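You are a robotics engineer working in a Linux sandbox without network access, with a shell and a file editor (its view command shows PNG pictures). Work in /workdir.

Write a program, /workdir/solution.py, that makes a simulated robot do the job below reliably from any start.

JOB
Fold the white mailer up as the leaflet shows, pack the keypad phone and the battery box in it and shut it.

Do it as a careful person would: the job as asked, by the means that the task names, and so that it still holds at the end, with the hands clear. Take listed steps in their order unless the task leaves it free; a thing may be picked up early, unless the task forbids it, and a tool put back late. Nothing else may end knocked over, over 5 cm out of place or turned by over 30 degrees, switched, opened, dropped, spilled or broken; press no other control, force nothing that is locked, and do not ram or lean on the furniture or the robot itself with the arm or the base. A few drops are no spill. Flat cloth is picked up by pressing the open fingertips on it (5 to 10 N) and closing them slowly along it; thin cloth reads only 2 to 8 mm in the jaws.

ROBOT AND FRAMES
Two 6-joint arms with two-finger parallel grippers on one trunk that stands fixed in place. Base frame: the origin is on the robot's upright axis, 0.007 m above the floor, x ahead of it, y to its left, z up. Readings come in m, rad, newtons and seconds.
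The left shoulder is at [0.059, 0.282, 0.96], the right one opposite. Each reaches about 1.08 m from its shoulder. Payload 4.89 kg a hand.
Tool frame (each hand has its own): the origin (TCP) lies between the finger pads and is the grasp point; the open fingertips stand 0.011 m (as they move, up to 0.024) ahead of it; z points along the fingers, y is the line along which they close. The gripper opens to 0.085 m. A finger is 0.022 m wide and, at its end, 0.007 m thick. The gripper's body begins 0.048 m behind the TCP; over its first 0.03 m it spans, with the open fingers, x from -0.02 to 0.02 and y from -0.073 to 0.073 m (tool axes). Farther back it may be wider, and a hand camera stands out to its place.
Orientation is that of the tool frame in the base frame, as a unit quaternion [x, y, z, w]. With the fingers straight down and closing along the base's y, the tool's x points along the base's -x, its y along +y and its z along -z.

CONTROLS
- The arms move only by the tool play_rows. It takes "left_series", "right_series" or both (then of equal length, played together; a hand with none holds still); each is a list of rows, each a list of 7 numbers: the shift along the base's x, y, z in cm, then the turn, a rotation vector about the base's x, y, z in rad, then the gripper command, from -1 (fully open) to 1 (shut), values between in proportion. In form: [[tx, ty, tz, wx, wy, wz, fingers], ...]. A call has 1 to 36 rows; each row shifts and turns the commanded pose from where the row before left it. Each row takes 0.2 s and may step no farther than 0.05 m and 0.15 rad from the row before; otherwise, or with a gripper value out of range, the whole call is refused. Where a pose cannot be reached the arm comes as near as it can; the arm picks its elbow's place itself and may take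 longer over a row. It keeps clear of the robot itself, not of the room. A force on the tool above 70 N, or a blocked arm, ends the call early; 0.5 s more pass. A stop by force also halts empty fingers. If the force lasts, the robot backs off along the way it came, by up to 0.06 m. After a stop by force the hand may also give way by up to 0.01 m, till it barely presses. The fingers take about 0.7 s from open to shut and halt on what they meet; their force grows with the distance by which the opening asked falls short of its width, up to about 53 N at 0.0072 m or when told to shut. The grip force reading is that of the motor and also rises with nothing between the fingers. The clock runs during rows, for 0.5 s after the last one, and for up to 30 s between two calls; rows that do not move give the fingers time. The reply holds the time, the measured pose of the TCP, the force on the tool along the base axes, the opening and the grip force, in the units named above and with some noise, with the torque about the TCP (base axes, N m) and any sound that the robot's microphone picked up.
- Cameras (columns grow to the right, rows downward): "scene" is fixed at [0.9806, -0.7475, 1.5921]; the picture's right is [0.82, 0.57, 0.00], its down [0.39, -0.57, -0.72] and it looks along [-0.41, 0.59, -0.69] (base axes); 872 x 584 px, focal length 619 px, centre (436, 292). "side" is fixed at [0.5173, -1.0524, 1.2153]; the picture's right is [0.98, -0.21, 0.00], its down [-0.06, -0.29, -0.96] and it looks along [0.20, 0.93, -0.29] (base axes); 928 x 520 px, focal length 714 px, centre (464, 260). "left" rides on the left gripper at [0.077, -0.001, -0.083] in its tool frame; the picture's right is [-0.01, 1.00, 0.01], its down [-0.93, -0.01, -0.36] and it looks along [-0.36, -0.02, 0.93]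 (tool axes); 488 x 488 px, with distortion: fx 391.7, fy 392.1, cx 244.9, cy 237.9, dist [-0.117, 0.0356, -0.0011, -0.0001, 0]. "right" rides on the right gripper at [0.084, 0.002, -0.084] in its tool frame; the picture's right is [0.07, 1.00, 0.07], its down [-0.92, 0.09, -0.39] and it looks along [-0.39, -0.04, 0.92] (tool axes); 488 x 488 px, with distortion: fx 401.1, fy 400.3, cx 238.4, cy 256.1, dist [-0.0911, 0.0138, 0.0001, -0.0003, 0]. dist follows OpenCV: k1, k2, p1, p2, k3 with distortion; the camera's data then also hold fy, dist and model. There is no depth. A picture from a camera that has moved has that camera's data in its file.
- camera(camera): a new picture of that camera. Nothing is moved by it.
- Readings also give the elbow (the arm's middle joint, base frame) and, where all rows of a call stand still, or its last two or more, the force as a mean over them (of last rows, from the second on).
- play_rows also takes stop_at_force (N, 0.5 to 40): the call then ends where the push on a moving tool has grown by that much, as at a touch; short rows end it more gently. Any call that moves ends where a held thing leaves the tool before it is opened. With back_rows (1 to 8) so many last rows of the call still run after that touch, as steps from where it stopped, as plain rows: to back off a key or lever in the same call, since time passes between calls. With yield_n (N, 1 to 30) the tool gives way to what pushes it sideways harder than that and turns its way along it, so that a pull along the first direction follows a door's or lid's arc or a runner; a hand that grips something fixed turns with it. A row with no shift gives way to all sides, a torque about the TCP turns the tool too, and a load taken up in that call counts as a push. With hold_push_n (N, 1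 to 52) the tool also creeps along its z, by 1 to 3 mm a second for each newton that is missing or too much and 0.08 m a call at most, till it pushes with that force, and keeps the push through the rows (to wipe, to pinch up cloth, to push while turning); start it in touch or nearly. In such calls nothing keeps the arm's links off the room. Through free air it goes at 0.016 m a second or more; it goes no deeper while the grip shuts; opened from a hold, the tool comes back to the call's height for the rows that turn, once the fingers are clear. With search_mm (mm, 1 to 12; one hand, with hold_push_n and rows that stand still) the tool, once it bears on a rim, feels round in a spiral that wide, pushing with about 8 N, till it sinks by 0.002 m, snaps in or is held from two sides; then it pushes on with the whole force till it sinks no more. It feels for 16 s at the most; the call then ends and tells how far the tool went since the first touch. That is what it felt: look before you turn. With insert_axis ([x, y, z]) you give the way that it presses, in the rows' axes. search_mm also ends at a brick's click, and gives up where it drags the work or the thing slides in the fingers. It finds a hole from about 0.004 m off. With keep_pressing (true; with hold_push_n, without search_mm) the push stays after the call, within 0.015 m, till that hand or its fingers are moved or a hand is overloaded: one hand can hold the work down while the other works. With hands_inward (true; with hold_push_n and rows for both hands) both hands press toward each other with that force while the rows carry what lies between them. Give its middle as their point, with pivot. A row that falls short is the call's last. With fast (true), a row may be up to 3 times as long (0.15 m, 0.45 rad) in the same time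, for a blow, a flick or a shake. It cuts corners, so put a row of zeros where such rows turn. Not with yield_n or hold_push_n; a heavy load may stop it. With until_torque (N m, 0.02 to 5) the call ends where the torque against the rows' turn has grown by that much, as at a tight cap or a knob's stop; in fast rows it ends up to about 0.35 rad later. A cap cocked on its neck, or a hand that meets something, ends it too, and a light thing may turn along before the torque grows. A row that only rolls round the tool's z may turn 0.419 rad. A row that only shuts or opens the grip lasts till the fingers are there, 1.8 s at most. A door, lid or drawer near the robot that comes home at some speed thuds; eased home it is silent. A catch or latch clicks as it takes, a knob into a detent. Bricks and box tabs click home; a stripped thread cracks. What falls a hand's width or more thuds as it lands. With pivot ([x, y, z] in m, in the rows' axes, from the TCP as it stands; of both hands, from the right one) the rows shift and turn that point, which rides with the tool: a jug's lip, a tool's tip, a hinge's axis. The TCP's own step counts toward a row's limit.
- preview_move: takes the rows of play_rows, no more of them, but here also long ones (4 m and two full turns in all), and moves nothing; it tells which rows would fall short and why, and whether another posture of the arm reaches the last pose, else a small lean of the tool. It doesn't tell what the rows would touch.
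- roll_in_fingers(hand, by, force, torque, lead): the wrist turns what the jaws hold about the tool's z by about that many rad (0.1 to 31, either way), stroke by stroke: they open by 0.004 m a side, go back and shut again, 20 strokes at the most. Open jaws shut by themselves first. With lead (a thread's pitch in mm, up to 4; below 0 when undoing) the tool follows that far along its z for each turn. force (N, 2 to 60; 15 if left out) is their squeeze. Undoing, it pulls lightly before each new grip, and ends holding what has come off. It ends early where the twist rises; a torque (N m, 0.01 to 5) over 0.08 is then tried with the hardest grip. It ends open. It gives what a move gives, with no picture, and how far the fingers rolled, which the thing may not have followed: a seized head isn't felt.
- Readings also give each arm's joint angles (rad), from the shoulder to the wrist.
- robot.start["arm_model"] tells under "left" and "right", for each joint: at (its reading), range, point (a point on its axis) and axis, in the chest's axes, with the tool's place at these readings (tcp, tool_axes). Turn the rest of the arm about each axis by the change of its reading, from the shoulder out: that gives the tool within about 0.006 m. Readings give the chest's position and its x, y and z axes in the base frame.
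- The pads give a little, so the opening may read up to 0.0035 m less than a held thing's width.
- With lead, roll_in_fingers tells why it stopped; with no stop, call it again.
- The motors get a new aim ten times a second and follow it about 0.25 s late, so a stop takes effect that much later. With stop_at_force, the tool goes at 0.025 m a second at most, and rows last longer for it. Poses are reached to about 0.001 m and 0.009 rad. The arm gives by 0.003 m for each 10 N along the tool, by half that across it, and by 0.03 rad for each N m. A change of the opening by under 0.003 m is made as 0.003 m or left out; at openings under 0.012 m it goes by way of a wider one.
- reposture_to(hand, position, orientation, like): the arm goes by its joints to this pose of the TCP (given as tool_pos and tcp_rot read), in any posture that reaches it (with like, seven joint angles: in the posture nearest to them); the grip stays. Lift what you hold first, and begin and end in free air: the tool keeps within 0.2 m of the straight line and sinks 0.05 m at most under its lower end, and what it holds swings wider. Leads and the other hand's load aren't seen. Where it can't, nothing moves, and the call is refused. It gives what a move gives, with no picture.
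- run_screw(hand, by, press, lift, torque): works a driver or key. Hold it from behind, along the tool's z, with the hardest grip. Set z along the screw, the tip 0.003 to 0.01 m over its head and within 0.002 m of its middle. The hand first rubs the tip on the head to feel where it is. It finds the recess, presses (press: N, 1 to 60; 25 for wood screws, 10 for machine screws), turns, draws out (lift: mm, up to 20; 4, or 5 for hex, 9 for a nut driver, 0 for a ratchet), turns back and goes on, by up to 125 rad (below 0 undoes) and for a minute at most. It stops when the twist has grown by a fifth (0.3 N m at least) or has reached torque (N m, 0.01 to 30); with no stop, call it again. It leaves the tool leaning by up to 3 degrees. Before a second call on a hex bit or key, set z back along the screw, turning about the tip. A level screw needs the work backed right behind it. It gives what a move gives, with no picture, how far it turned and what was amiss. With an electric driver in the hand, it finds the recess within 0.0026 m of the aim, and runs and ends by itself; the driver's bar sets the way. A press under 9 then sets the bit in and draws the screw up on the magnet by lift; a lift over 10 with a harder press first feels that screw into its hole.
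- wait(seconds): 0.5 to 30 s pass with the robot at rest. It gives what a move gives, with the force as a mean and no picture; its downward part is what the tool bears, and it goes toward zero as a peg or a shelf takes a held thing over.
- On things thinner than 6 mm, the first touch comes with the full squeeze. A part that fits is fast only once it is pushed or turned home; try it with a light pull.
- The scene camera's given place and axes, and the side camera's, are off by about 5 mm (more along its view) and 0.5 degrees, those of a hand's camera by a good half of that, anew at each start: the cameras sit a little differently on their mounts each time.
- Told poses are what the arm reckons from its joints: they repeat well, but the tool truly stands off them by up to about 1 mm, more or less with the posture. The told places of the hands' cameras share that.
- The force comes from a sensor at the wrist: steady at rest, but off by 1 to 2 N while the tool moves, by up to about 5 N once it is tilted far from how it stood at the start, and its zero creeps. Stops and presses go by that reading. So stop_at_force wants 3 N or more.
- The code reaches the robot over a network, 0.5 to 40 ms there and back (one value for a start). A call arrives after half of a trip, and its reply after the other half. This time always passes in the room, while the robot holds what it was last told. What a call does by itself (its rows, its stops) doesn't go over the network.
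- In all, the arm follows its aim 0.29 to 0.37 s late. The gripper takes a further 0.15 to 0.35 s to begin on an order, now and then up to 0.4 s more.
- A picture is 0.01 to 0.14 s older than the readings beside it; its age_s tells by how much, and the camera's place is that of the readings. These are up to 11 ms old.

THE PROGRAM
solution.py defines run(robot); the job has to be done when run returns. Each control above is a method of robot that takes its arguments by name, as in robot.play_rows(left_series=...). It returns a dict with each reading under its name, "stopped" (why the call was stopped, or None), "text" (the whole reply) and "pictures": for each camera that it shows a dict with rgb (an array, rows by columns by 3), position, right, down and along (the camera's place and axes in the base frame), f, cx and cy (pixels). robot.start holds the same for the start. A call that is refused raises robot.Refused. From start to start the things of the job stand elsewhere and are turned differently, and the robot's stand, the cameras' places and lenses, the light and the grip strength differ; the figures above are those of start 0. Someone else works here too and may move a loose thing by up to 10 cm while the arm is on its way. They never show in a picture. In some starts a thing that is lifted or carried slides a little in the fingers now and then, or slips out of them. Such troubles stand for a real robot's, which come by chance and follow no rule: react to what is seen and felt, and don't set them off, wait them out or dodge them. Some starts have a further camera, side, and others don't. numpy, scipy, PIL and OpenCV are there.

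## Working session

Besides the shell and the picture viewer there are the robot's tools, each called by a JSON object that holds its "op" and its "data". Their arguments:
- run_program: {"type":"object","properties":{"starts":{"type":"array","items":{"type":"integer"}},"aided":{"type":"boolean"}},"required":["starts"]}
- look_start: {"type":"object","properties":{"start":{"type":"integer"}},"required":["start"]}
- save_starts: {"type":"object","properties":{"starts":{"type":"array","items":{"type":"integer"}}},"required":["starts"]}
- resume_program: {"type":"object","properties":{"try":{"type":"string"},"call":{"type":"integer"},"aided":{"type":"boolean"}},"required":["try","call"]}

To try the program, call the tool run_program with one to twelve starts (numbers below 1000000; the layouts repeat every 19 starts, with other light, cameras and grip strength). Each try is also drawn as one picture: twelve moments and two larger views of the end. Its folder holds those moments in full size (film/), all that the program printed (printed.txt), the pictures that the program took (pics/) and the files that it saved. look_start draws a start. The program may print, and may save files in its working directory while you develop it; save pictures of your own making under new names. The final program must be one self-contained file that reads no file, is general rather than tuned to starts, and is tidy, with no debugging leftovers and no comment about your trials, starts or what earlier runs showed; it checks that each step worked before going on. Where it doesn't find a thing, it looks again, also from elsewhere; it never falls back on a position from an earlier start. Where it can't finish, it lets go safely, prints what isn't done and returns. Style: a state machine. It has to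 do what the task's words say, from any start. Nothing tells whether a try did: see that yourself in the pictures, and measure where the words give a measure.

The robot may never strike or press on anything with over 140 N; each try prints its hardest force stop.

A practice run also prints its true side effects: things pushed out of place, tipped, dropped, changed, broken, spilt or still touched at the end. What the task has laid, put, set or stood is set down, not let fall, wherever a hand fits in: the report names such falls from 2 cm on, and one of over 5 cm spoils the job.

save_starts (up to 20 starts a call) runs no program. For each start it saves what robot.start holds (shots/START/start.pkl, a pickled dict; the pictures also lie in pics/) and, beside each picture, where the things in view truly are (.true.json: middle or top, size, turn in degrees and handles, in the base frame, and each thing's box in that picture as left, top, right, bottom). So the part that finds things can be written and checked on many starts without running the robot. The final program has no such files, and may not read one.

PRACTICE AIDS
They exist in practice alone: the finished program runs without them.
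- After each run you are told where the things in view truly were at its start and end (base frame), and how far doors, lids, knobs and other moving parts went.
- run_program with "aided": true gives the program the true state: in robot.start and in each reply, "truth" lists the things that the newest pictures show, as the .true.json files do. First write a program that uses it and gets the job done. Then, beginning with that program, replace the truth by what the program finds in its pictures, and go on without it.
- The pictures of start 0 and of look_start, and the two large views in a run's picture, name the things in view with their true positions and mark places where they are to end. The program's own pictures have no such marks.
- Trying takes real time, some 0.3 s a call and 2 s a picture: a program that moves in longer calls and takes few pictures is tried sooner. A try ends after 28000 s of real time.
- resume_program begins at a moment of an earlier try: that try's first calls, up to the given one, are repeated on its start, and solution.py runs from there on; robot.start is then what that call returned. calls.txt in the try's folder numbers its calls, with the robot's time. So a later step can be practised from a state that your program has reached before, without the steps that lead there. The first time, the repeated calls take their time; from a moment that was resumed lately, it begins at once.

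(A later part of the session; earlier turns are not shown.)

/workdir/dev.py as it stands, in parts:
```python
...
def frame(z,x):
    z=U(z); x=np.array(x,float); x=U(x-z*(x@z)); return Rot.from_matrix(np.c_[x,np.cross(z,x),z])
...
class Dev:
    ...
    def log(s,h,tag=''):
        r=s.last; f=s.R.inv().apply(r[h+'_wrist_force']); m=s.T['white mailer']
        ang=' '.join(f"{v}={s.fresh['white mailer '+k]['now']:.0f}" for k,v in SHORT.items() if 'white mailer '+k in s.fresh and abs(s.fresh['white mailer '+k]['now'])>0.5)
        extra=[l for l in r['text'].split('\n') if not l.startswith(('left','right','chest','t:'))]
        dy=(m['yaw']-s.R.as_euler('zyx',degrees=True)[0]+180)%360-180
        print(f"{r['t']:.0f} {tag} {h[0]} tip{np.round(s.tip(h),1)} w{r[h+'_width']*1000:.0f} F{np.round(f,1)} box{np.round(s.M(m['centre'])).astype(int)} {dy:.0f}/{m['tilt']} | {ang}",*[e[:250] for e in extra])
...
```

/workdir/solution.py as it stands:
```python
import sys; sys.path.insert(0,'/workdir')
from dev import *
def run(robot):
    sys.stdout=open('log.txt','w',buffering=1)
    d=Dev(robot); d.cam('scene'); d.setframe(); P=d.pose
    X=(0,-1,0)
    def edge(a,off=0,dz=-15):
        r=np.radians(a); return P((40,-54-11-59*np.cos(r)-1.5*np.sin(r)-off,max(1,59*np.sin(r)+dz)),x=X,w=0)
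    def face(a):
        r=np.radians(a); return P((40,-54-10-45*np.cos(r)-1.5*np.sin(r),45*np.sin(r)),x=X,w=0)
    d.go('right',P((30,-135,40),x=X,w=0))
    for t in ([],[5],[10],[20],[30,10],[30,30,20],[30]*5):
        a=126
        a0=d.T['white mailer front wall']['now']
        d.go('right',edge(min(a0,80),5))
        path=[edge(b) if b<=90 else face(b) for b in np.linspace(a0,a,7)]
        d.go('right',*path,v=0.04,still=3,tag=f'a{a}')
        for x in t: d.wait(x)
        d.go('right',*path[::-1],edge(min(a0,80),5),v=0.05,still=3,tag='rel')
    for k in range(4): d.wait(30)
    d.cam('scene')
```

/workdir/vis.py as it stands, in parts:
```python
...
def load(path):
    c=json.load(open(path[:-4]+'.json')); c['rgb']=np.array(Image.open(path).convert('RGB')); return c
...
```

View /workdir/v/o.png

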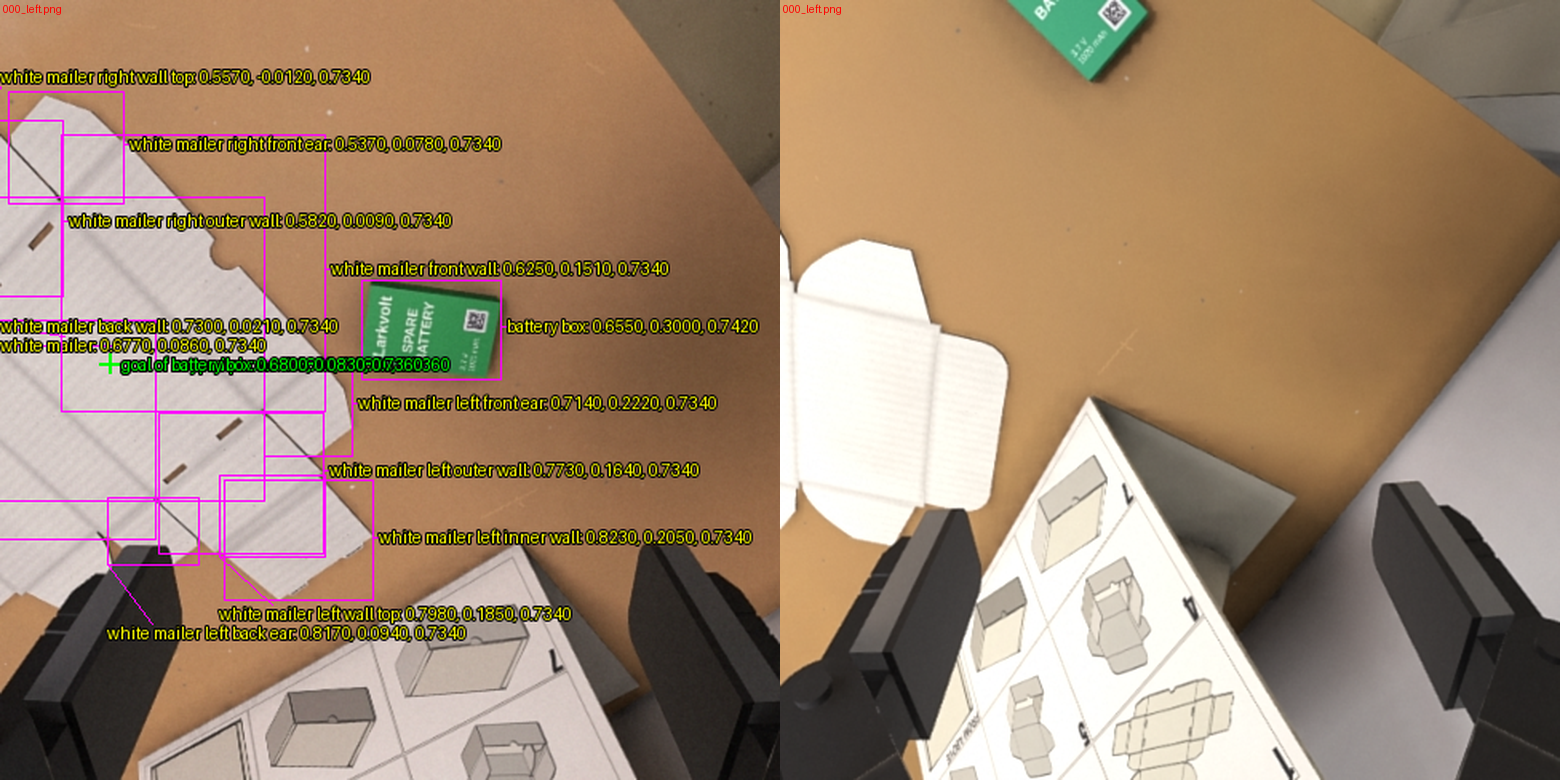

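```bash
mkdir -p /workdir/src && cd /workdir/src && cat > a_core.py <<'E'
"""Fold a roll-end mailer, pack a phone and a battery box in it, and shut it.

Lengths are in millimetres and angles in degrees; only Rig speaks the robot's units.
"""
import heapq

import cv2
import numpy as np
from scipy import ndimage, optimize
from scipy.spatial.transform import Rotation

HANDS = ("left", "right")
HAND_OF_SIDE = {-1: "left", 1: "right"}
RIGHT, BACK, LEFT, FRONT = 0.0, 90.0, 180.0, -90.0


class Trouble(Exception):
    """A step cannot be carried out."""


def sin(a):
    return np.sin(np.radians(a))


def cos(a):
    return np.cos(np.radians(a))


def bearing(v):
    return np.degrees(np.arctan2(v[1], v[0]))


def unit(a):
    return np.array([cos(a), sin(a)])


def wrap(a, period=360.0):
    return (a + period / 2) % period - period / 2


def turn_z(a):
    return np.array([[cos(a), -sin(a), 0.0], [sin(a), cos(a), 0.0], [0.0, 0.0, 1.0]])


# ---------------------------------------------------------------- poses
# A pose is [x, y, z, heading, lean x, lean y, opening]: the point between the fingertips,
# the side on which the hand's camera stands, and the way the hand leans from upright.

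class Frame:
    """A level frame on the table."""

    def __init__(self, x, y, z, yaw):
        self.origin = np.array([x, y, z], float)
        self.yaw = float(yaw)
        self.axes = turn_z(yaw)

    def to_base(self, points):
        return np.asarray(points, float) @ self.axes.T + self.origin

    def to_local(self, points):
        return (np.asarray(points, float) - self.origin) @ self.axes

    def pose(self, tip, heading, lean=(0, 0), opening=0):
        return np.r_[self.to_base(tip), heading + self.yaw, self.axes[:2, :2] @ lean, opening]


def tip_ahead(opening):
    return np.interp(opening, [0, 20, 40, 60, 85], [24, 23.8, 22.3, 18.8, 11])


def tool_of(pose):
    """The TCP's place and the tool's rotation at a pose."""
    swing = Rotation.from_rotvec([-pose[5], pose[4], 0], degrees=True)
    rot = swing * Rotation.from_euler("xz", [180, pose[3]], degrees=True)
    return pose[:3] - rot.apply([0, 0, tip_ahead(pose[6])]), rot


def pose_of(tcp, rot, opening):
    up = rot.apply([0, 0, -1])
    lean = unit(bearing(up)) * np.degrees(np.arctan2(np.hypot(*up[:2]), up[2]))
    swing = Rotation.from_rotvec([-lean[1], lean[0], 0], degrees=True)
    heading = bearing((swing.inv() * rot).apply([1, 0, 0]))
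    return np.r_[tcp - up * tip_ahead(opening), heading, lean, opening]


def shifted(pose, by=(0, 0, 0), back=0.0, z=None, opening=None):
    """A pose moved in the base frame, drawn back along the fingers, or given a new height or opening."""
    pose = pose.copy()
    pose[:3] += np.asarray(by) + tool_of(pose)[1].apply([0, 0, -back])
    if z is not None:
        pose[2] = z
    if opening is not None:
        pose[6] = opening
    return pose


# ---------------------------------------------------------------- robot

class Rig:
    """Moves the hands through poses and takes pictures."""

    ROW_TIME, ROWS_PER_CALL, ROW_SHIFT, ROW_TURN = 0.2, 36, 48.0, 0.145

    def __init__(self, robot):
        self.robot = robot
        self.reading = robot.start
        self.aim = {}
        self.mounts = {name: np.zeros(6) for name in robot.start["pictures"]}
        chest = np.array(robot.start["chest position"])
        self.arm_base = {hand: 1000 * (chest + robot.start["arm_model"][hand]["point"][0])[:2]
                         for hand in HANDS}
        for hand in HANDS:
            self.resync(hand, self.opening(hand))

    def opening(self, hand):
        return 1000 * self.reading[hand + "_width"]

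    def force(self, hand):
        return np.array(self.reading[hand + "_wrist_force"])

    def pose(self, hand, opening=None):
        """The measured pose of a hand."""
        return self.unwound(hand, pose_of(1000 * np.array(self.reading[hand + "_tool_pos"]),
                                          Rotation.from_quat(self.reading[hand + "_tcp_rot"]),
                                          self.opening(hand) if opening is None else opening))

    def resync(self, hand, opening):
        self.aim[hand] = self.pose(hand, opening)

    def easy_heading(self, hand, point):
        """The heading that leaves the wrist in the middle of its range."""
        out = point[:2] - self.arm_base[hand]
        offset = np.degrees(np.arcsin(min(1.0, 133 / np.hypot(*out))))
        return bearing(out) + 180 + (offset if hand == "left" else -offset)

    def unwound(self, hand, pose):
        easy = self.easy_heading(hand, pose)
        return np.r_[pose[:3], easy + wrap(pose[3] - easy), pose[4:]]

    def track(self, hand, poses, speed):
        """One pose for each row of the way from the present aim through the given poses."""
        track = [self.aim[hand]]
        for goal in poses:
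            start, goal = track[-1], self.unwound(hand, goal)
            count = max(1, int(np.ceil(np.linalg.norm(goal[:3] - start[:3]) / (speed * self.ROW_TIME))))
            while True:
                leg = np.linspace(start, goal, count + 1)
                rows = np.array(self.rows(leg))
                excess = max(10 * np.linalg.norm(rows[:, :3], axis=1).max() / self.ROW_SHIFT,
                             np.linalg.norm(rows[:, 3:6], axis=1).max() / self.ROW_TURN)
                if excess <= 1:
                    break
                count = int(np.ceil(count * excess))
            track += list(leg[1:])
        return track

    @staticmethod
    def rows(track):
        tools = [tool_of(pose) for pose in track]
        return [np.r_[(p1 - p0) / 10, (r1 * r0.inv()).as_rotvec(), np.clip(1 - pose[6] / 42.5, -1, 1)].tolist()
                for (p0, r0), (p1, r1), pose in zip(tools, tools[1:], track[1:])]

    def move(self, hand, *poses, **options):
        return self.move_hands({hand: poses}, **options)

    def move_hands(self, ways, speed=240.0, still=0, **options):
        """Play the hands' ways together; True if they were followed to the end."""
        tracks = {hand: self.track(hand, poses, speed) for hand, poses in ways.items()}
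        length = max(map(len, tracks.values())) + still
        for track in tracks.values():
            track += [track[-1]] * (length - len(track))
        for first in range(0, length - 1, self.ROWS_PER_CALL):
            parts = {hand: track[first:first + self.ROWS_PER_CALL + 1] for hand, track in tracks.items()}
            series = {hand + "_series": self.rows(part) for hand, part in parts.items()}
            self.reading = self.robot.play_rows(**series, **options)
            cut_short = self.reading["stopped"] or "out of reach" in self.reading["text"]
            for hand, part in parts.items():
                self.aim[hand] = part[-1]
                if cut_short:
                    self.resync(hand, part[-1][6])
            if cut_short:
                return False
        return True

    def wait(self, seconds):
        self.reading = self.robot.wait(seconds=seconds)

    def look(self, camera):
        return View(camera, self.robot.camera(camera=camera)["pictures"][camera], self.mounts[camera])
E
cat > b_model.py <<'E'


# ---------------------------------------------------------------- the mailer
# Its frame: the origin under the middle of the floor panel, y toward the lid, z up.

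CARD = 3.0
WALL_Y, WALL_H, EAR_X, EAR_L = 54.0, 59.0, 90.0, 50.0
SIDE_X, TOP_W, INNER_H = 93.3, 6.7, 57.5
LID_L, WING_X, WING_L, FLAP_L = 104.6, 82.0, 50.5, 53.4
SIDE_END = SIDE_X + WALL_H + TOP_W + INNER_H
FLAP_END = WALL_Y + WALL_H + LID_L + FLAP_L


class Panel:
    """A panel of the flat blank: where it hinges on its parent, and its runs of cut edge."""

    def __init__(self, parent, hinge, cuts):
        self.parent = parent
        self.hinge = np.r_[hinge, CARD / 2]
        self.axis = np.array([hinge[1], -hinge[0], 0]) / max(np.hypot(*hinge), 1)
        self.outline = np.vstack(cuts).astype(float)
        sense = np.sign(cv2.contourArea(self.outline.astype(np.float32), True))
        points, tangents = [], []
        for cut in cuts:
            for a, b in zip(np.array(cut, float), np.array(cut[1:], float)):
                count = int(round(np.hypot(*(b - a)) / 4))
                points += [a + (b - a) * (k + 0.5) / count for k in range(count)]
                tangents += [sense * unit(bearing(b - a))] * count
        self.points = np.reshape(points, (-1, 2))
        self.tangents = np.reshape(tangents, (-1, 2))
        self.corner = self.outline.min(0) - 2
        self.mask = np.zeros((np.ptp(self.outline, axis=0)[::-1] + 5).astype(int), np.uint8)
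        cv2.fillPoly(self.mask, [np.round(self.outline - self.corner).astype(np.int32)], 1)

    def covers(self, points):
        cells = np.clip(np.round(points - self.corner), 0, np.array(self.mask.shape[::-1]) - 1).astype(int)
        return self.mask[cells[:, 1], cells[:, 0]] > 0


def cut_blank():
    def mirrored(run, sx, sy=1):
        return [(sx * x, sy * y) for x, y in run]

    def both_halves(run):
        return run + mirrored(run, -1)[::-1]

    notch = [(11 * cos(a), 11 * sin(a) - 113) for a in (0, 25, 50, 77)]
    flap_corner = [(56 + 22 * cos(a), 249 + 22 * sin(a)) for a in (0, 22, 45, 68, 90)]
    wing = [(83, 116), (90, 117), (100, 122), (110, 129), (120, 140), (127, 151), (132.5, 160), (132.5, 194),
            (83, 212)]
    panels = {
        "floor": Panel(None, (0, 0), [[p] for p in both_halves([(SIDE_X, -WALL_Y), (SIDE_X, WALL_Y)])]),
        "front": Panel("floor", (0, -WALL_Y), [[(90, -54)], both_halves([(90, -113)] + notch), [(-90, -54)]]),
        "back": Panel("floor", (0, WALL_Y), [[p] for p in both_halves([(90, 54), (90, 113)])]),
        "lid": Panel("back", (0, 113), [[p] for p in both_halves([(82.5, 113), (82.5, 217.6)])]),
        "flap": Panel("lid", (0, 217.6), [both_halves([(78, 217.6)] + flap_corner)]),
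    }
    ear = [(90, 57), (136, 57), (140, 61), (140, 96), (115, 109.5), (90, 111.3)]
    for side in (-1, 1):
        for wall, sy in (("front", -1), ("back", 1)):
            run = mirrored(ear, side, sy)
            panels[wall + " ear", side] = Panel(wall, (side * EAR_X, 0), [run[:1], run[1:]])
        outer = [[(SIDE_X, -55.5)], [(140, -55.5), (152.3, -55.5)], [(152.3, 55.5), (140, 55.5)], [(SIDE_X, 55.5)]]
        top = [[(152.3, -51.5), (159, -51.5)], [(159, 51.5), (152.3, 51.5)]]
        inner = [[(159, -51.5), (SIDE_END, -48.7), (SIDE_END, -41)], [(SIDE_END, -16), (SIDE_END, 16)],
                 [(SIDE_END, 41), (SIDE_END, 48.7), (159, 51.5)]]
        panels["outer", side] = Panel("floor", (side * SIDE_X, 0), [mirrored(r, side) for r in outer])
        panels["top", side] = Panel(("outer", side), (side * 152.3, 0), [mirrored(r, side) for r in top])
        panels["inner", side] = Panel(("top", side), (side * 159, 0), [mirrored(r, side) for r in inner])
        panels["wing", side] = Panel("lid", (side * WING_X, 0), [mirrored(wing, side)])
    return panels


PANELS = cut_blank()
RIM = np.vstack([panel.points for panel in PANELS.values()])
RIM_TANGENTS = np.vstack([panel.tangents for panel in PANELS.values()])
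RIM_PANELS = [name for name, panel in PANELS.items() for _ in panel.points]


def fold_panels(frame, folds):
    """For each panel, the rotation and shift that take its flat coordinates to the base frame."""
    placed = {None: (frame.axes, frame.origin)}
    for name, panel in PANELS.items():
        rot, shift = placed[panel.parent]
        bend = cv2.Rodrigues(panel.axis * np.radians(folds.get(name, 0.0)))[0]
        placed[name] = rot @ bend, shift + rot @ (panel.hinge - bend @ panel.hinge)
    return placed


def rim_seen_from(eye, frame, folds):
    """Points on the rims of the faces turned to the eye, and tangents that keep the card on their left."""
    placed = fold_panels(frame, folds)
    points, tangents = [], []
    for name, panel in PANELS.items():
        rot, shift = placed[name]
        inside = (eye - shift) @ rot[:, 2] > CARD / 2
        points.append(panel.points @ rot[:, :2].T + shift + inside * CARD * rot[:, 2])
        tangents.append(panel.tangents @ rot[:, :2].T * (1 if inside else -1))
    return np.vstack(points), np.vstack(tangents)


def in_sight(eye, points, frame, folds):
    """Which points no panel hides from the eye."""
    placed = fold_panels(frame, folds)
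    clear = np.ones(len(points), bool)
    for name, panel in PANELS.items():
        rot, shift = placed[name]
        local, local_eye = (points - shift) @ rot, (eye - shift) @ rot
        share = (CARD / 2 - local[:, 2]) / (local_eye[2] - local[:, 2] + 1e-9)
        hits = local + share[:, None] * (local_eye - local)
        clear &= ~((share > 0) & (share < 1) & panel.covers(hits[:, :2]))
    return clear
E
```

```text
(no output)
```

```bash
cd /workdir/src && cat > c_vision.py <<'E'


# ---------------------------------------------------------------- pictures

class View:
    """A picture with its camera. The mount, shared by all views of one camera, corrects its told place."""

    def __init__(self, camera, picture, mount):
        self.camera = camera
        self.mount = mount
        self.told_eye = 1000 * np.array(picture["position"], float)
        told_axes = np.array([picture[key] for key in ("right", "down", "along")]).T
        self.told_axes = Rotation.from_matrix(told_axes).as_matrix()
        self.focal = np.array([picture["f"], picture.get("fy", picture["f"])])
        self.centre = np.array([picture["cx"], picture["cy"]]) - 0.5
        self.distortion = picture.get("dist", np.zeros(5))
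        self.rgb = np.asarray(picture["rgb"], np.float32)
        self.smooth = cv2.GaussianBlur(self.rgb, (0, 0), 0.7)

    @property
    def eye(self):
        return self.told_eye + self.told_axes @ self.mount[:3]

    def project(self, points):
        local = (points - self.eye) @ self.told_axes @ cv2.Rodrigues(np.radians(self.mount[3:]))[0]
        x, y = np.moveaxis(np.clip(local[..., :2] / np.maximum(local[..., 2:], 1.0), -4, 4), -1, 0)
        k1, k2, p1, p2, k3 = self.distortion
        r2 = np.minimum(x * x + y * y, 1.5)
        gain = 1 + r2 * (k1 + r2 * (k2 + r2 * k3))
        bent = [x * gain + 2 * p1 * x * y + p2 * (r2 + 2 * x * x), y * gain + p1 * (r2 + 2 * y * y) + 2 * p2 * x * y]
        return np.stack(bent, -1) * self.focal + self.centre

    def shows(self, pixels, margin=1):
        return np.all((pixels > margin) & (pixels < np.array(self.rgb.shape[1::-1]) - 1 - margin), -1)

    def colours(self, pixels):
        return cv2.remap(self.smooth, pixels.astype(np.float32), None, cv2.INTER_LINEAR,
                         borderMode=cv2.BORDER_REPLICATE)


class Chart:
    """A level grid over the work area; rows run along y and columns along x."""

    def __init__(self, low, high, z, cell):
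        self.low, self.z, self.cell = np.array(low, float), z, cell
        x, y = np.meshgrid(np.arange(low[0], high[0], cell), np.arange(low[1], high[1], cell))
        self.points = np.stack([x, y, np.full(x.shape, z)], -1)

    def draw(self, view):
        """The view's colours on the grid, and where it has any."""
        pixels = view.project(self.points)
        return view.colours(pixels), view.shows(pixels)

    def cells(self, points):
        """Row and column indices of points."""
        cells = np.round((np.asarray(points)[..., :2] - self.low) / self.cell)
        cells = np.clip(cells, 0, np.array(self.points.shape[1::-1]) - 1).astype(int)
        return cells[..., 1], cells[..., 0]


WORK_AREA = (80, -1000), (1360, 1048)


def search_blank(view, z):
    """The place at height z where the picture's bright outline is most like the flat blank's."""
    chart = Chart(*WORK_AREA, z, 8)
    colours, seen = chart.draw(view)
    blue = cv2.GaussianBlur(np.log(colours[..., 2] + 30), (0, 0), 0.8)
    slope = np.stack(np.gradient(blue)[::-1]) * ndimage.binary_erosion(seen, iterations=2)
    spectrum = np.fft.rfft2(slope / (np.hypot(*slope) + 0.04))
    inward = np.c_[-RIM_TANGENTS[:, 1], RIM_TANGENTS[:, 0]]
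    best = -np.inf, None
    for yaw in range(0, 360, 4):
        turn = turn_z(yaw)[:2, :2]
        columns, rows = np.round(RIM @ turn.T / chart.cell).astype(int).T
        stencil = np.zeros(slope.shape)
        for axis in (0, 1):
            np.add.at(stencil[axis], (rows, columns), inward @ turn[axis])
        match = np.fft.irfft2((spectrum * np.conj(np.fft.rfft2(stencil))).sum(0), blue.shape) / len(RIM)
        if match.max() > best[0]:
            best = match.max(), Frame(*chart.points[np.unravel_index(match.argmax(), match.shape)], yaw)
    return best


def rim_contrast(view, frame, folds, reach):
    """For the rim points in sight: how sharply white gives way to brown or dark at each step across the rim."""
    points, tangents = rim_seen_from(view.eye, frame, folds)
    pixels = view.project(points)
    along = view.project(points + tangents) - pixels
    inward = np.c_[along[:, 1], -along[:, 0]] / (np.hypot(*along.T)[:, None] + 1e-9)
    index = np.flatnonzero(view.shows(pixels, 3) & in_sight(view.eye, points, frame, folds))
    scale = view.focal[0] / np.linalg.norm(frame.origin - view.eye)
    half = max(3, int(2 * reach * scale))
    steps = np.arange(-half - 2, half + 3) / 2
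    contrast = np.zeros((0, len(steps) - 4))
    if len(index):
        colours = view.colours(pixels[index, None] + steps[:, None] * inward[index, None])
        outer, inner = colours[:, :-4] + 10, colours[:, 4:] + 10
        brighter = (inner[..., 2] - outer[..., 2]) / (colours[..., 2].max(1, keepdims=True) + 10)
        contrast = np.maximum(brighter, 0)
    return index, pixels[index], inward[index], steps[2:-2], contrast


def match_rim(view, frame, folds, reach):
    """Where the picture shows each rim point's edge: indices, pixels, normals and the count in sight."""
    index, pixels, inward, steps, contrast = rim_contrast(view, frame, folds, reach)
    rows = np.arange(len(index))
    peaks = (contrast[:, 1:-1] >= contrast[:, :-2]) & (contrast[:, 1:-1] > contrast[:, 2:])
    merit = peaks * np.minimum(contrast[:, 1:-1], 0.25) * (1 - 0.5 * (steps[1:-1] / steps[-1]) ** 2)
    at = merit.argmax(1) + 1
    before, peak, after = (contrast[rows, at + k] for k in (-1, 0, 1))
    offset = steps[at] + 0.25 * (after - before) / np.maximum(2 * peak - before - after, 1e-6)
    found = merit.max(1) > 0.07
    return index[found], (pixels + offset[:, None] * inward)[found], inward[found], len(index)


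MOUNT_DOUBT = np.array([4.0, 4.0, 4.0, 0.4, 0.4, 0.4])


def fit_mailer(views, frame, folds, free=(), reaches=(8, 4, 2, 2), height=False, mounts=()):
    """Fit the mailer's place, the free folds and the given camera mounts to the rims in the views.

    Returns the frame, the folds and the share of the rim in sight that the pictures bear out.
    """
    def unpack(values):
        for k, mount in enumerate(mounts):
            mount[:] = values[4 + len(free) + 6 * k:][:6]
        return Frame(*values[:4]), {**folds, **dict(zip(free, values[4:]))}

    def misfit(values, matches):
        state = unpack(values)
        return np.concatenate([((view.project(rim_seen_from(view.eye, *state)[0][index]) - pixels) * inward).sum(1)
                               for view, (index, pixels, inward, _) in zip(views, matches)])

    values = np.r_[frame.origin, frame.yaw, [folds[name] for name in free], np.ravel(mounts)]
    prior = np.r_[values[:4 + len(free)], np.zeros(6 * len(mounts))]
    doubt = np.r_[20, 20, 30 if height else 1e-3, 10, [15] * len(free), np.tile(MOUNT_DOUBT, len(mounts))]
    for reach in reaches:
        matches = [match_rim(view, *unpack(values), reach) for view in views]
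        errors = misfit(values, matches)
        slopes = np.stack([misfit(values + 0.01 * step, matches) - errors for step in np.eye(len(values))], 1) / 0.01
        change = np.zeros(len(values))
        for tolerance in np.geomspace(reach, 0.6, 8):
            weights = 0.5 / (1 + ((errors + slopes @ change) / tolerance) ** 2) ** 2
            change = -np.linalg.solve((slopes.T * weights) @ slopes + np.diag(doubt ** -2.0),
                                      (slopes.T * weights) @ errors + (values - prior) / doubt ** 2)
        values = values + change
    support = np.sum(np.abs(misfit(values, matches)) < 1.2) / max(60, sum(match[3] for match in matches))
    return *unpack(values), support


def find_blank(view, heights):
    """The flat blank's frame in one view, and the share of its rim that is borne out."""
    guess = max((search_blank(view, z) for z in heights), key=lambda found: found[0])[1]
    frame, _, support = fit_mailer([view], guess, {}, reaches=(16, 10, 6, 3, 3), height=True)
    return frame, support
E
cd /workdir && cat > build.py <<'E'
import sys,glob
parts=sorted(glob.glob('/workdir/src/[a-y]_*.py'))
code=''.join(open(p).read() for p in parts)
open('/workdir/lib.py','w').write(code)
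if len(sys.argv)>1 and sys.argv[1]=='final':
    open('/workdir/solution.py','w').write(code)
elif len(sys.argv)>1:
    conf=dict(a.split('=',1) for a in sys.argv[2:])
    open('/workdir/solution.py','w').write(code+'\nCONF='+repr(conf)+'\n'+open('/workdir/src/z_dev.py').read())
E
python3 build.py && cat > t_blank.py <<'E'
from lib import *
import pickle,json,time
for i in range(39):
    s=pickle.load(open(f'shots/{i}/start.pkl','rb'))
    m=[t for t in json.load(open(f'shots/{i}/pics/000_scene.true.json'))['things'] if t['name']=='white mailer'][0]
    out=[]
    t=time.time()
    for c in s['pictures']:
        v=View(c,s['pictures'][c],np.zeros(6))
        f,sup=find_blank(v,(660,720,780) if c in('scene','side') else (700,740,780))
        out.append(f"{c[:2]} {sup:.2f} {np.round(f.origin-1000*np.r_[m['centre'][:2],m['foot_top_z'][0]]).astype(int)} {wrap(f.yaw-m['yaw']):.0f}")
    print(i,' | '.join(out),f'{time.time()-t:.1f}s')
E
python3 t_blank.py
```

```text
0 sc 0.99 [ 1 -6 -7] 0 | ri 0.05 [-148 -689   60] -72 | le 0.85 [1 0 1] 0 | si 0.99 [-1  0 -4] 0 0.7s
1 sc 0.99 [-3  3  2] -0 | ri 0.13 [ 189 -323   36] -22 | le 0.11 [182 234 -64] 121 | si 1.00 [ 1  3 -5] 1 0.6s
2 sc 1.00 [  5   7 -11] 1 | ri 0.84 [-5 -3 -2] 0 | le 0.26 [240 333 -60] 49 | si 0.93 [-8  2 10] 1 0.6s
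3 sc 0.98 [ 2 10 10] -1 | ri 0.21 [ -77 -176  -43] 164 | le 0.11 [587 399 -45] -105 | si 0.86 [-10 -16  12] -1 0.6s
4 sc 0.99 [-8  2 18] 0 | ri 0.16 [ 385 -342  -38] -14 | le 0.15 [374 247 -26] -20 | si 1.00 [-6 -6  6] 1 0.6s
5 sc 0.97 [ 13   0 -16] 1 | ri 1.00 [2 3 0] 1 | le 0.14 [458 667  -1] 75 | si 0.99 [ 2  2 -3] 0 0.6s
6 sc 0.93 [-12   5  13] 0 | ri 0.23 [ 496 -222  -33] 100 | le 0.22 [598 467   5] -43 | si 0.99 [-2  2  7] 0 0.6s
7 sc 0.98 [ -4   7 -13] 1 | ri 0.85 [ 2 -4  2] 0 | le 0.81 [-1  0  3] -0 | si 0.99 [ -4   8 -13] 0 0.6s
8 sc 1.00 [-2 -9  1] -1 | ri 0.90 [ 4 -1 -3] -0 | le 0.14 [ 90 342  34] 163 | si 1.00 [-7  0  1] 0 0.6s
9 sc 1.00 [ 4 -7 -9] -0 | ri 0.12 [ 342 -312   36] 23 | le 0.90 [-1  1  3] -0 | si 1.00 [ 0 -4  8] -0 0.6s
10 sc 1.00 [7 5 2] -0 | ri 0.31 [ 193 -836   -5] 139 | le 0.90 [-2  3  0] 0 | si 1.00 [-4 -3  0] 1 0.6s
11 sc 1.00 [-6  3  6] -0 | ri 0.03 [-190 -651  -25] 165 | le 0.86 [ 1 -4  0] -1 | si 0.99 [ 2 -8  3] -0 0.6s
12 sc 1.00 [ -2   1 -11] 0 | ri 0.23 [ 327 -373  -39] -14 | le 0.19 [296 150   0] -6 | si 0.93 [-10   2   0] -1 0.7s
13 sc 0.96 [-13   3  -5] 0 | ri 0.89 [-4  2  3] 0 | le 0.21 [354 365 -18] 5 | si 0.99 [ 3 -2 -5] 0 0.7s
14 sc 1.00 [ 0 -4  2] 0 | ri 0.86 [-1  1 -1] 0 | le 0.86 [-2  3 -4] -0 | si 1.00 [-2 -3  3] 0 0.7s
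15 sc 1.00 [ 5 -7 -3] -0 | ri 0.93 [-4  0 -4] -1 | le 0.11 [ 75 274 -14] 126 | si 1.00 [-4 -1  0] 0 0.7s
16 sc 1.00 [-1 10 -6] 1 | ri 0.84 [ 6  0 -9] 0 | le 0.79 [-2  0 -1] 0 | si 1.00 [4 0 1] 0 0.6s
17 sc 1.00 [7 5 9] -0 | ri 0.84 [ 0 -3  0] -0 | le 0.18 [233 373 -34] -159 | si 0.99 [-1  2  6] 0 0.7s
18 sc 1.00 [-5 -5  4] 1 | ri 0.27 [ 394 -398  -35] -110 | le 0.88 [-1  0  3] 0 | si 1.00 [ 6 -2  3] 0 0.7s
19 sc 1.00 [-6  5  0] 0 | ri 0.85 [-2 -2  2] 0 | le 0.91 [1 1 0] 0 | si 0.90 [  8  -3 -10] -0 0.7s
20 sc 1.00 [-3  3  0] 0 | ri 0.17 [ 341 -420   32] -141 | le 0.97 [ 0  1 -5] 0 | si 0.99 [ 0  7 -5] 0 0.7s
21 sc 1.00 [ 2 -5  5] 0 | ri 0.88 [-3  3  0] 0 | le 0.79 [ 3  2 -2] 0 | si 0.99 [ 3 -2 -4] 0 0.7s
22 sc 0.99 [-7 -3  2] -0 | ri 1.00 [2 1 1] -0 | le 0.10 [153 367  25] 111 | si 1.00 [ 5 -1  1] -1 0.7s
23 sc 0.99 [-12   0  -1] 0 | ri 0.18 [ 306 -783    2] -7 | le 0.81 [-1 -3 -5] -0 | si 1.00 [ 3  1 -6] 0 0.7s
24 sc 1.00 [ 3 -8 -3] 0 | ri 0.96 [-1  6  1] 1 | le 0.19 [269 419  -1] -159 | si 0.99 [ 3  2 -3] 1 0.7s
25 sc 0.96 [ 6 -2 10] 0 | ri 1.00 [-1 -3  4] 1 | le 0.89 [0 2 5] 1 | si 0.99 [-7 -1 -1] -0 0.7s
26 sc 0.95 [ 3 -3 10] 0 | ri 0.84 [1 1 3] 0 | le 0.92 [ 3 -1 -1] -0 | si 1.00 [-3 -4 -3] 0 0.7s
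27 sc 1.00 [12  1 -3] 0 | ri 0.14 [ 212 -375  -13] -84 | le 0.17 [170 263  26] -91 | si 0.99 [-2 -2  4] 0 0.7s
28 sc 0.99 [-8 -9 -4] -0 | ri 0.25 [ 403 -522  -32] 35 | le 0.89 [ 3  0 -2] -0 | si 0.99 [2 4 4] -0 0.7s
29 sc 1.00 [11 13  5] 0 | ri 0.81 [ 3  1 -3] 0 | le 1.00 [ 7  2 -5] 1 | si 1.00 [ 1  0 -4] 0 0.7s
30 sc 1.00 [ 0 -7 -7] -1 | ri 0.12 [ 154 -229  -61] -44 | le 0.12 [179 346 -48] -113 | si 0.99 [-3 -1  2] -0 0.7s
31 sc 1.00 [-4 -1  1] 0 | ri 0.15 [ 278 -198    0] 38 | le 0.79 [ 2  3 -5] 0 | si 0.95 [ 3 -3  4] -0 0.7s
32 sc 1.00 [ 10   3 -13] 0 | ri 0.17 [ 250 -277  -48] -2 | le 0.31 [474 324  32] 53 | si 1.00 [ 0 -6 -2] 0 0.7s
33 sc 0.99 [0 2 9] 0 | ri 0.89 [-1  2  1] 0 | le 1.00 [ 1  0 -5] -0 | si 0.99 [ 1 -2  7] 0 0.7s
34 sc 0.98 [ 3  8 -5] 0 | ri 0.93 [ 1  0 -3] -0 | le 1.00 [-1  4  3] -0 | si 0.99 [ 2  0 -3] -0 0.7s
35 sc 0.99 [-6 -4  1] 0 | ri 0.27 [ 467 -581  -34] 51 | le 0.90 [-5 -1  2] 0 | si 0.99 [-6  4 -4] 0 0.7s
36 sc 1.00 [ 5  4 13] -1 | ri 0.91 [0 4 2] -0 | le 0.22 [177 409 -11] -150 | si 1.00 [  5   0 -11] -0 0.7s
37 sc 0.91 [-12   1  -4] 1 | ri 0.13 [ 238 -307  -17] -27 | le 0.31 [394 371 -35] -133 | si 0.95 [  2   5 -11] 1 0.7s
38 sc 1.00 [ 2 -1 -2] 1 | ri 0.84 [0 3 2] 0 | le 1.00 [ 2 -1 -5] 1 | si 1.00 [ 4 -7 -4] 0 0.7s
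```

```bash
cd /workdir
cat > src/z_dev.py <<'E'
import sys, pickle, time
np.set_printoptions(suppress=True, precision=1, linewidth=200)
SHORT={'front wall':'F','back wall':'B','lid':'L','tuck flap':'T','left front ear':'lfe','right front ear':'rfe','left back ear':'lbe','right back ear':'rbe','left outer wall':'lo','right outer wall':'ro','left wall top':'lt','right wall top':'rt','left inner wall':'li','right inner wall':'ri','left lid wing':'lw','right lid wing':'rw'}
class Spy:
    def __init__(s,robot):
        s.r=robot; s.start=robot.start; s.Refused=robot.Refused; s.n=0; s.T={}; s.fresh={}; s.take(robot.start); s.frame=None; s.job=None; s.shown={}
    def take(s,r):
        s.fresh={t['name']:t for t in r.get('truth',[])}; s.T.update(s.fresh)
    def __getattr__(s,name):
        def call(**kw):
            r=getattr(s.r,name)(**kw); s.n+=1; s.take(r); return r
        return call
    def true_frame(s,z=None):
        m=s.T['white mailer']; return Frame(*(1000*np.array(m['centre'][:2])),1000*m['foot_top_z'][0] if z is None else z,m['yaw'])
    def angle(s,k): return s.T['white mailer '+[a for a,b in SHORT.items() if b==k][0]]['now']
    def log(s,rig,hands,tag):
        r=rig.reading; fr=getattr(s.job,'box',None) or s.frame or Frame(0,0,0,0); out=f"#{s.n} t{r['t']:.0f} {tag}"
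        f3=lambda v,d=1:','.join(f'{x:.{d}f}' for x in v)
        for h in HANDS:
            F=rig.force(h)@fr.axes
            if h in hands:
                p=rig.pose(h,rig.aim[h][6]); out+=f" {h[0].upper()}({f3(fr.to_local(p[:3]))}) e({f3((p-rig.aim[h])[:3]@fr.axes)}) w{rig.opening(h):.0f} F({f3(F)})"
            elif np.linalg.norm(F)>4: out+=f" {h[0]}F({f3(F,0)})"
        if 'white mailer' in s.fresh:
            m=s.T['white mailer']; b=f"box({f3(fr.to_local(1000*np.array(m['centre'])),0)} {wrap(m['yaw']-fr.yaw):.0f}/{m['tilt']})"
            if s.shown.get('box')!=b: out+=' '+b
            s.shown['box']=b
        for k,v in SHORT.items():
            t=s.fresh.get('white mailer '+k)
            if t and abs(t['now']-s.shown.get(v,0))>0.5: out+=f" {v}={t['now']:.0f}"; s.shown[v]=t['now']
        extra=[l[:160] for l in r['text'].split('\n') if not l.startswith(('left_','right_','chest','t:','left joints allow','right joints allow'))]
        print(out,*extra)
def spy_on():
    move=Rig.move_hands; wait=Rig.wait
    def caller():
        f=sys._getframe(2)
        while f.f_code.co_name in('move','move_hands'): f=f.f_back
        return f.f_code.co_name
    def move_hands(rig,ways,**kw):
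        ok=move(rig,ways,**kw); rig.robot.log(rig,ways,caller()); return ok
    def wait2(rig,t):
        wait(rig,t); rig.robot.log(rig,(),'wait')
    Rig.move_hands=move_hands; Rig.wait=wait2
def run(robot):
    sys.stdout=open('log.txt','w',buffering=1); t0=time.time(); print('begin',time.strftime('%X'))
    spy=Spy(robot); spy_on()
    try:
        if 'exp' in CONF:
            exec(open('/workdir/'+CONF['exp']).read(),globals()); experiment(spy)
    except Exception:
        import traceback; traceback.print_exc(file=sys.stdout)
    print('real',round(time.time()-t0),time.strftime('%X'))
E
cat > exp.py <<'E'
def experiment(spy):
    rig=Rig(spy); box=spy.frame=spy.true_frame()
    rig.move_hands({'left':[np.r_[350,450,1100,180,0,0,85]],'right':[np.r_[350,-450,1100,180,0,0,85]]})
    def drag(hand,spot,legs,over):
        box=spy.frame=spy.true_frame()
        head=min((0,180),key=lambda h:abs(wrap(h+box.yaw-rig.easy_heading(hand,box.origin))))
        rig.move(hand,box.pose((*spot,120),head,opening=85),box.pose((*spot,10),head,opening=85))
        rig.move(hand,box.pose((*spot,-5),head,opening=85),speed=10,stop_at_force=4)
        z=box.to_local(rig.aim[hand][:3])[2]-over
        rig.move(hand,box.pose((*spot,z),head,opening=85),still=2)
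        for dx,dy,da in legs:
            c=box.to_base((0,54,0)); way=[]
            for t in np.linspace(0,1,7)[1:]:
                f=Frame(*(c+t*np.r_[dx,dy,0]-turn_z(box.yaw+t*da)@(0,54,0)),box.yaw+t*da); way.append(f.pose((*spot,z),head,opening=85))
            box=spy.frame=f
            rig.move(hand,*way,speed=100)
        rig.move(hand,box.pose((*spot,120),head,opening=85))
    drag('left',(125,0),[(-40,0,0),(0,0,20),(0,0,-20)],3)
    drag('left',(0,0),[(20,0,0),(0,0,20),(0,0,-20)],3)
    drag('left',(155,0),[(-20,0,0),(0,0,20),(0,0,-20)],3)
E
python3 build.py dev exp=exp.py
```

```text
(no output)
```

{"op": "run_program", "data": {"starts": [2,0], "aided": true}}

```text
start 2: the program ran to its end; ended at 40 s after 22 calls; force stops 0; side effects: none; picture: runs/014_start2/film.png
truly, at the start (base frame, m): white mailer middle [0.732, -0.029, 0.739], turned -105.0 degrees; keypad phone middle [0.637, 0.305, 0.746], turned -95.0 degrees; white mailer inside top [0.736, -0.03, 0.741], turned -105.0 degrees; battery box middle [0.839, -0.286, 0.746], turned 155.0 degrees; white mailer left inner wall middle [0.78, 0.153, 0.739], turned to 0.0 degrees (shut 90.0, open 0.0); leaflet middle [0.959, 0.251, 0.87], turned -56.0 degrees; white mailer left wall top middle [0.772, 0.121, 0.739], turned to 0.0 degrees (shut 90.0, open 0.0); white mailer left front ear middle [0.682, 0.101, 0.739], turned to -0.0 degrees (shut 90.0, open 0.0); white mailer right inner wall middle [0.685, -0.211, 0.739], turned to 0.0 degrees (shut 90.0, open 0.0); white mailer right wall top middle [0.693, -0.18, 0.739], turned to 0.0 degrees (shut 90.0, open 0.0); white mailer left outer wall middle [0.764, 0.09, 0.739], turned to -0.0 degrees (shut 90.0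, open 0.0); white mailer right front ear middle [0.624, -0.118, 0.739], turned to -0.0 degrees (shut 90.0, open 0.0); white mailer right outer wall middle [0.701, -0.148, 0.739], turned to -0.0 degrees (shut 90.0, open 0.0); white mailer right back ear middle [0.783, -0.16, 0.739], turned to 0.0 degrees (shut 90.0, open 0.0); white mailer left back ear middle [0.841, 0.06, 0.739], turned to 0.0 degrees (shut 90.0, open 0.0); white mailer front wall middle [0.652, -0.008, 0.739], turned to 0.0 degrees (shut 90.0, open 0.0)
truly, at the end (base frame, m): white mailer middle [0.706, -0.033, 0.739], turned -106.0 degrees; keypad phone middle [0.637, 0.305, 0.746], turned -95.0 degrees; white mailer inside top [0.71, -0.034, 0.741], turned -106.0 degrees; battery box middle [0.839, -0.286, 0.746], turned 155.0 degrees; white mailer right wall top middle [0.664, -0.182, 0.739], turned to -0.0 degrees (shut 90.0, open 0.0); white mailer right outer wall middle [0.673, -0.151, 0.739], turned to -0.0 degrees (shut 90.0, open 0.0); white mailer right inner wall middle [0.655, -0.214, 0.739], turned to 0.0 degrees (shut 90.0, open 0.0); white mailer right back ear middle [0.754, -0.164, 0.739], turned to 0.0 degrees (shut 90.0, open 0.0); white mailer right front ear middle [0.596, -0.119, 0.739], turned to 0.0 degrees (shut 90.0, open 0.0); white mailer right lid wing middle [0.838, -0.177, 0.739], turned to 0.0 degrees (shut 90.0, open 0.0); white mailer back wall middle [0.787, -0.055, 0.739], turned to -0.0 degrees (shut 90.0, open 0.0); white mailer front wall middle [0.626, -0.01, 0.739], turned to 0.0 degrees (shut 90.0, open 0.0); white mailer lid middle [0.865, -0.078, 0.739], turned to 0.0 degrees (shut 90.0, open 0.0); white mailer left outer wall middle [0.74, 0.086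, 0.739], turned to 0.0 degrees (shut 90.0, open 0.0); white mailer left back ear middle [0.816, 0.054, 0.739], turned to 0.0 degrees (shut 90.0, open 0.0); white mailer left front ear middle [0.658, 0.099, 0.739], turned to 0.0 degrees (shut 90.0, open 0.0)
truly, parts that move: white mailer left inner wall turns from 90 (shut) to 0 (open) degrees: 0 at the start, 0 to 0 on the way, 0 at the end; white mailer left wall top turns from 90 (shut) to 0 (open) degrees: 0 at the start, 0 to 0 on the way, 0 at the end; white mailer left front ear turns from 90 (shut) to 0 (open) degrees: -0 at the start, -0 to -0 on the way, 0 at the end; white mailer right inner wall turns from 90 (shut) to 0 (open) degrees: 0 at the start, 0 to 0 on the way, 0 at the end; white mailer right wall top turns from 90 (shut) to 0 (open) degrees: 0 at the start, 0 to 0.1 on the way, -0 at the end; white mailer left outer wall turns from 90 (shut) to 0 (open) degrees: -0 at the start, -0 to -0 on the way, 0 at the end; white mailer right front ear turns from 90 (shut) to 0 (open) degrees: -0 at the start, -0 to -0 on the way, 0 at the end; white mailer right outer wall turns from 90 (shut) to 0 (open) degrees: -0 at the start, -0 to -0 on the way, -0 at the end

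start 0: the program ran to its end; ended at 40 s after 22 calls; force stops 0; side effects: none; picture: runs/014_start0/film.png
truly, at the start (base frame, m): white mailer middle [0.677, 0.086, 0.734], turned -141.0 degrees; keypad phone middle [0.943, -0.157, 0.741], turned -34.0 degrees; white mailer inside top [0.68, 0.083, 0.736], turned -141.0 degrees; battery box middle [0.655, 0.3, 0.742], turned 172.0 degrees; white mailer left front ear middle [0.714, 0.222, 0.734], turned to -0.0 degrees (shut 90.0, open 0.0); white mailer front wall middle [0.625, 0.151, 0.734], turned to 0.0 degrees (shut 90.0, open 0.0); white mailer left outer wall middle [0.773, 0.164, 0.734], turned to -0.0 degrees (shut 90.0, open 0.0); white mailer left wall top middle [0.798, 0.185, 0.734], turned to 0.0 degrees (shut 90.0, open 0.0); white mailer left inner wall middle [0.823, 0.205, 0.734], turned to 0.0 degrees (shut 90.0, open 0.0); white mailer right front ear middle [0.537, 0.078, 0.734], turned to -0.0 degrees (shut 90.0, open 0.0); white mailer left back ear middle [0.817, 0.094, 0.734], turned to 0.0 degrees (shut 90.0, open 0.0); white mailer right outer wall middle [0.582, 0.009, 0.734], turned to -0.0 degrees (shut 90.0, open 0.0); white mailer back wall middle [0.73, 0.021, 0.734], turned to -0.0 degrees (shut 90.0, open 0.0); light switch rocker middle [0.899, 0.57, 1.185], turned to 7.0 degrees (shut -7.0, open 7.0); white mailer right wall top middle [0.557, -0.012, 0.734], turned to -0.0 degrees (shut 90.0, open 0.0); white mailer right inner wall middle [0.531, -0.032, 0.734], turned to -0.0 degrees (shut 90.0, open 0.0)
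truly, at the end (base frame, m): white mailer middle [0.642, 0.085, 0.734], turned -143.0 degrees; keypad phone middle [0.943, -0.157, 0.741], turned -34.0 degrees; white mailer inside top [0.644, 0.082, 0.736], turned -143.0 degrees; battery box middle [0.655, 0.3, 0.742], turned 172.0 degrees; white mailer right wall top middle [0.518, -0.01, 0.734], turned to 0.0 degrees (shut 90.0, open 0.0); white mailer right inner wall middle [0.492, -0.03, 0.734], turned to -0.0 degrees (shut 90.0, open 0.0); white mailer right outer wall middle [0.544, 0.01, 0.734], turned to -0.0 degrees (shut 90.0, open 0.0); white mailer right back ear middle [0.601, -0.049, 0.734], turned to 0.0 degrees (shut 90.0, open 0.0); white mailer right front ear middle [0.502, 0.081, 0.734], turned to 0.0 degrees (shut 90.0, open 0.0); white mailer right lid wing middle [0.66, -0.11, 0.734], turned to 0.0 degrees (shut 90.0, open 0.0); white mailer back wall middle [0.693, 0.018, 0.734], turned to -0.0 degrees (shut 90.0, open 0.0); white mailer front wall middle [0.591, 0.151, 0.734], turned to 0.0 degrees (shut 90.0, open 0.0); white mailer lid middle [0.742, -0.047, 0.734], turned to 0.0 degrees (shut 90.0, open 0.0); white mailer left outer wall middle [0.739, 0.16, 0.734], turned to 0.0 degrees (shut 90.0, open 0.0); white mailer left back ear middle [0.782, 0.089, 0.734], turned to 0.0 degrees (shut 90.0, open 0.0); white mailer left front ear middle [0.682, 0.219, 0.734], turned to 0.0 degrees (shut 90.0, open 0.0)
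truly, parts that move: white mailer left front ear turns from 90 (shut) to 0 (open) degrees: -0 at the start, -0 to -0 on the way, 0 at the end; white mailer front wall turns from 90 (shut) to 0 (open) degrees: 0 at the start, 0 to 0 on the way, 0 at the end; white mailer left outer wall turns from 90 (shut) to 0 (open) degrees: -0 at the start, -0 to -0 on the way, 0 at the end; white mailer left wall top turns from 90 (shut) to 0 (open) degrees: 0 at the start, 0 to 0 on the way, 0 at the end; white mailer left inner wall turns from 90 (shut) to 0 (open) degrees: 0 at the start, 0 to 0 on the way, 0 at the end; white mailer right front ear turns from 90 (shut) to 0 (open) degrees: -0 at the start, -0 to -0 on the way, 0 at the end; white mailer left back ear turns from 90 (shut) to 0 (open) degrees: 0 at the start, 0 to 0 on the way, 0 at the end; white mailer right outer wall turns from 90 (shut) to 0 (open) degrees: -0 at the start, -0.2 to -0 on the way, -0 at the end
```

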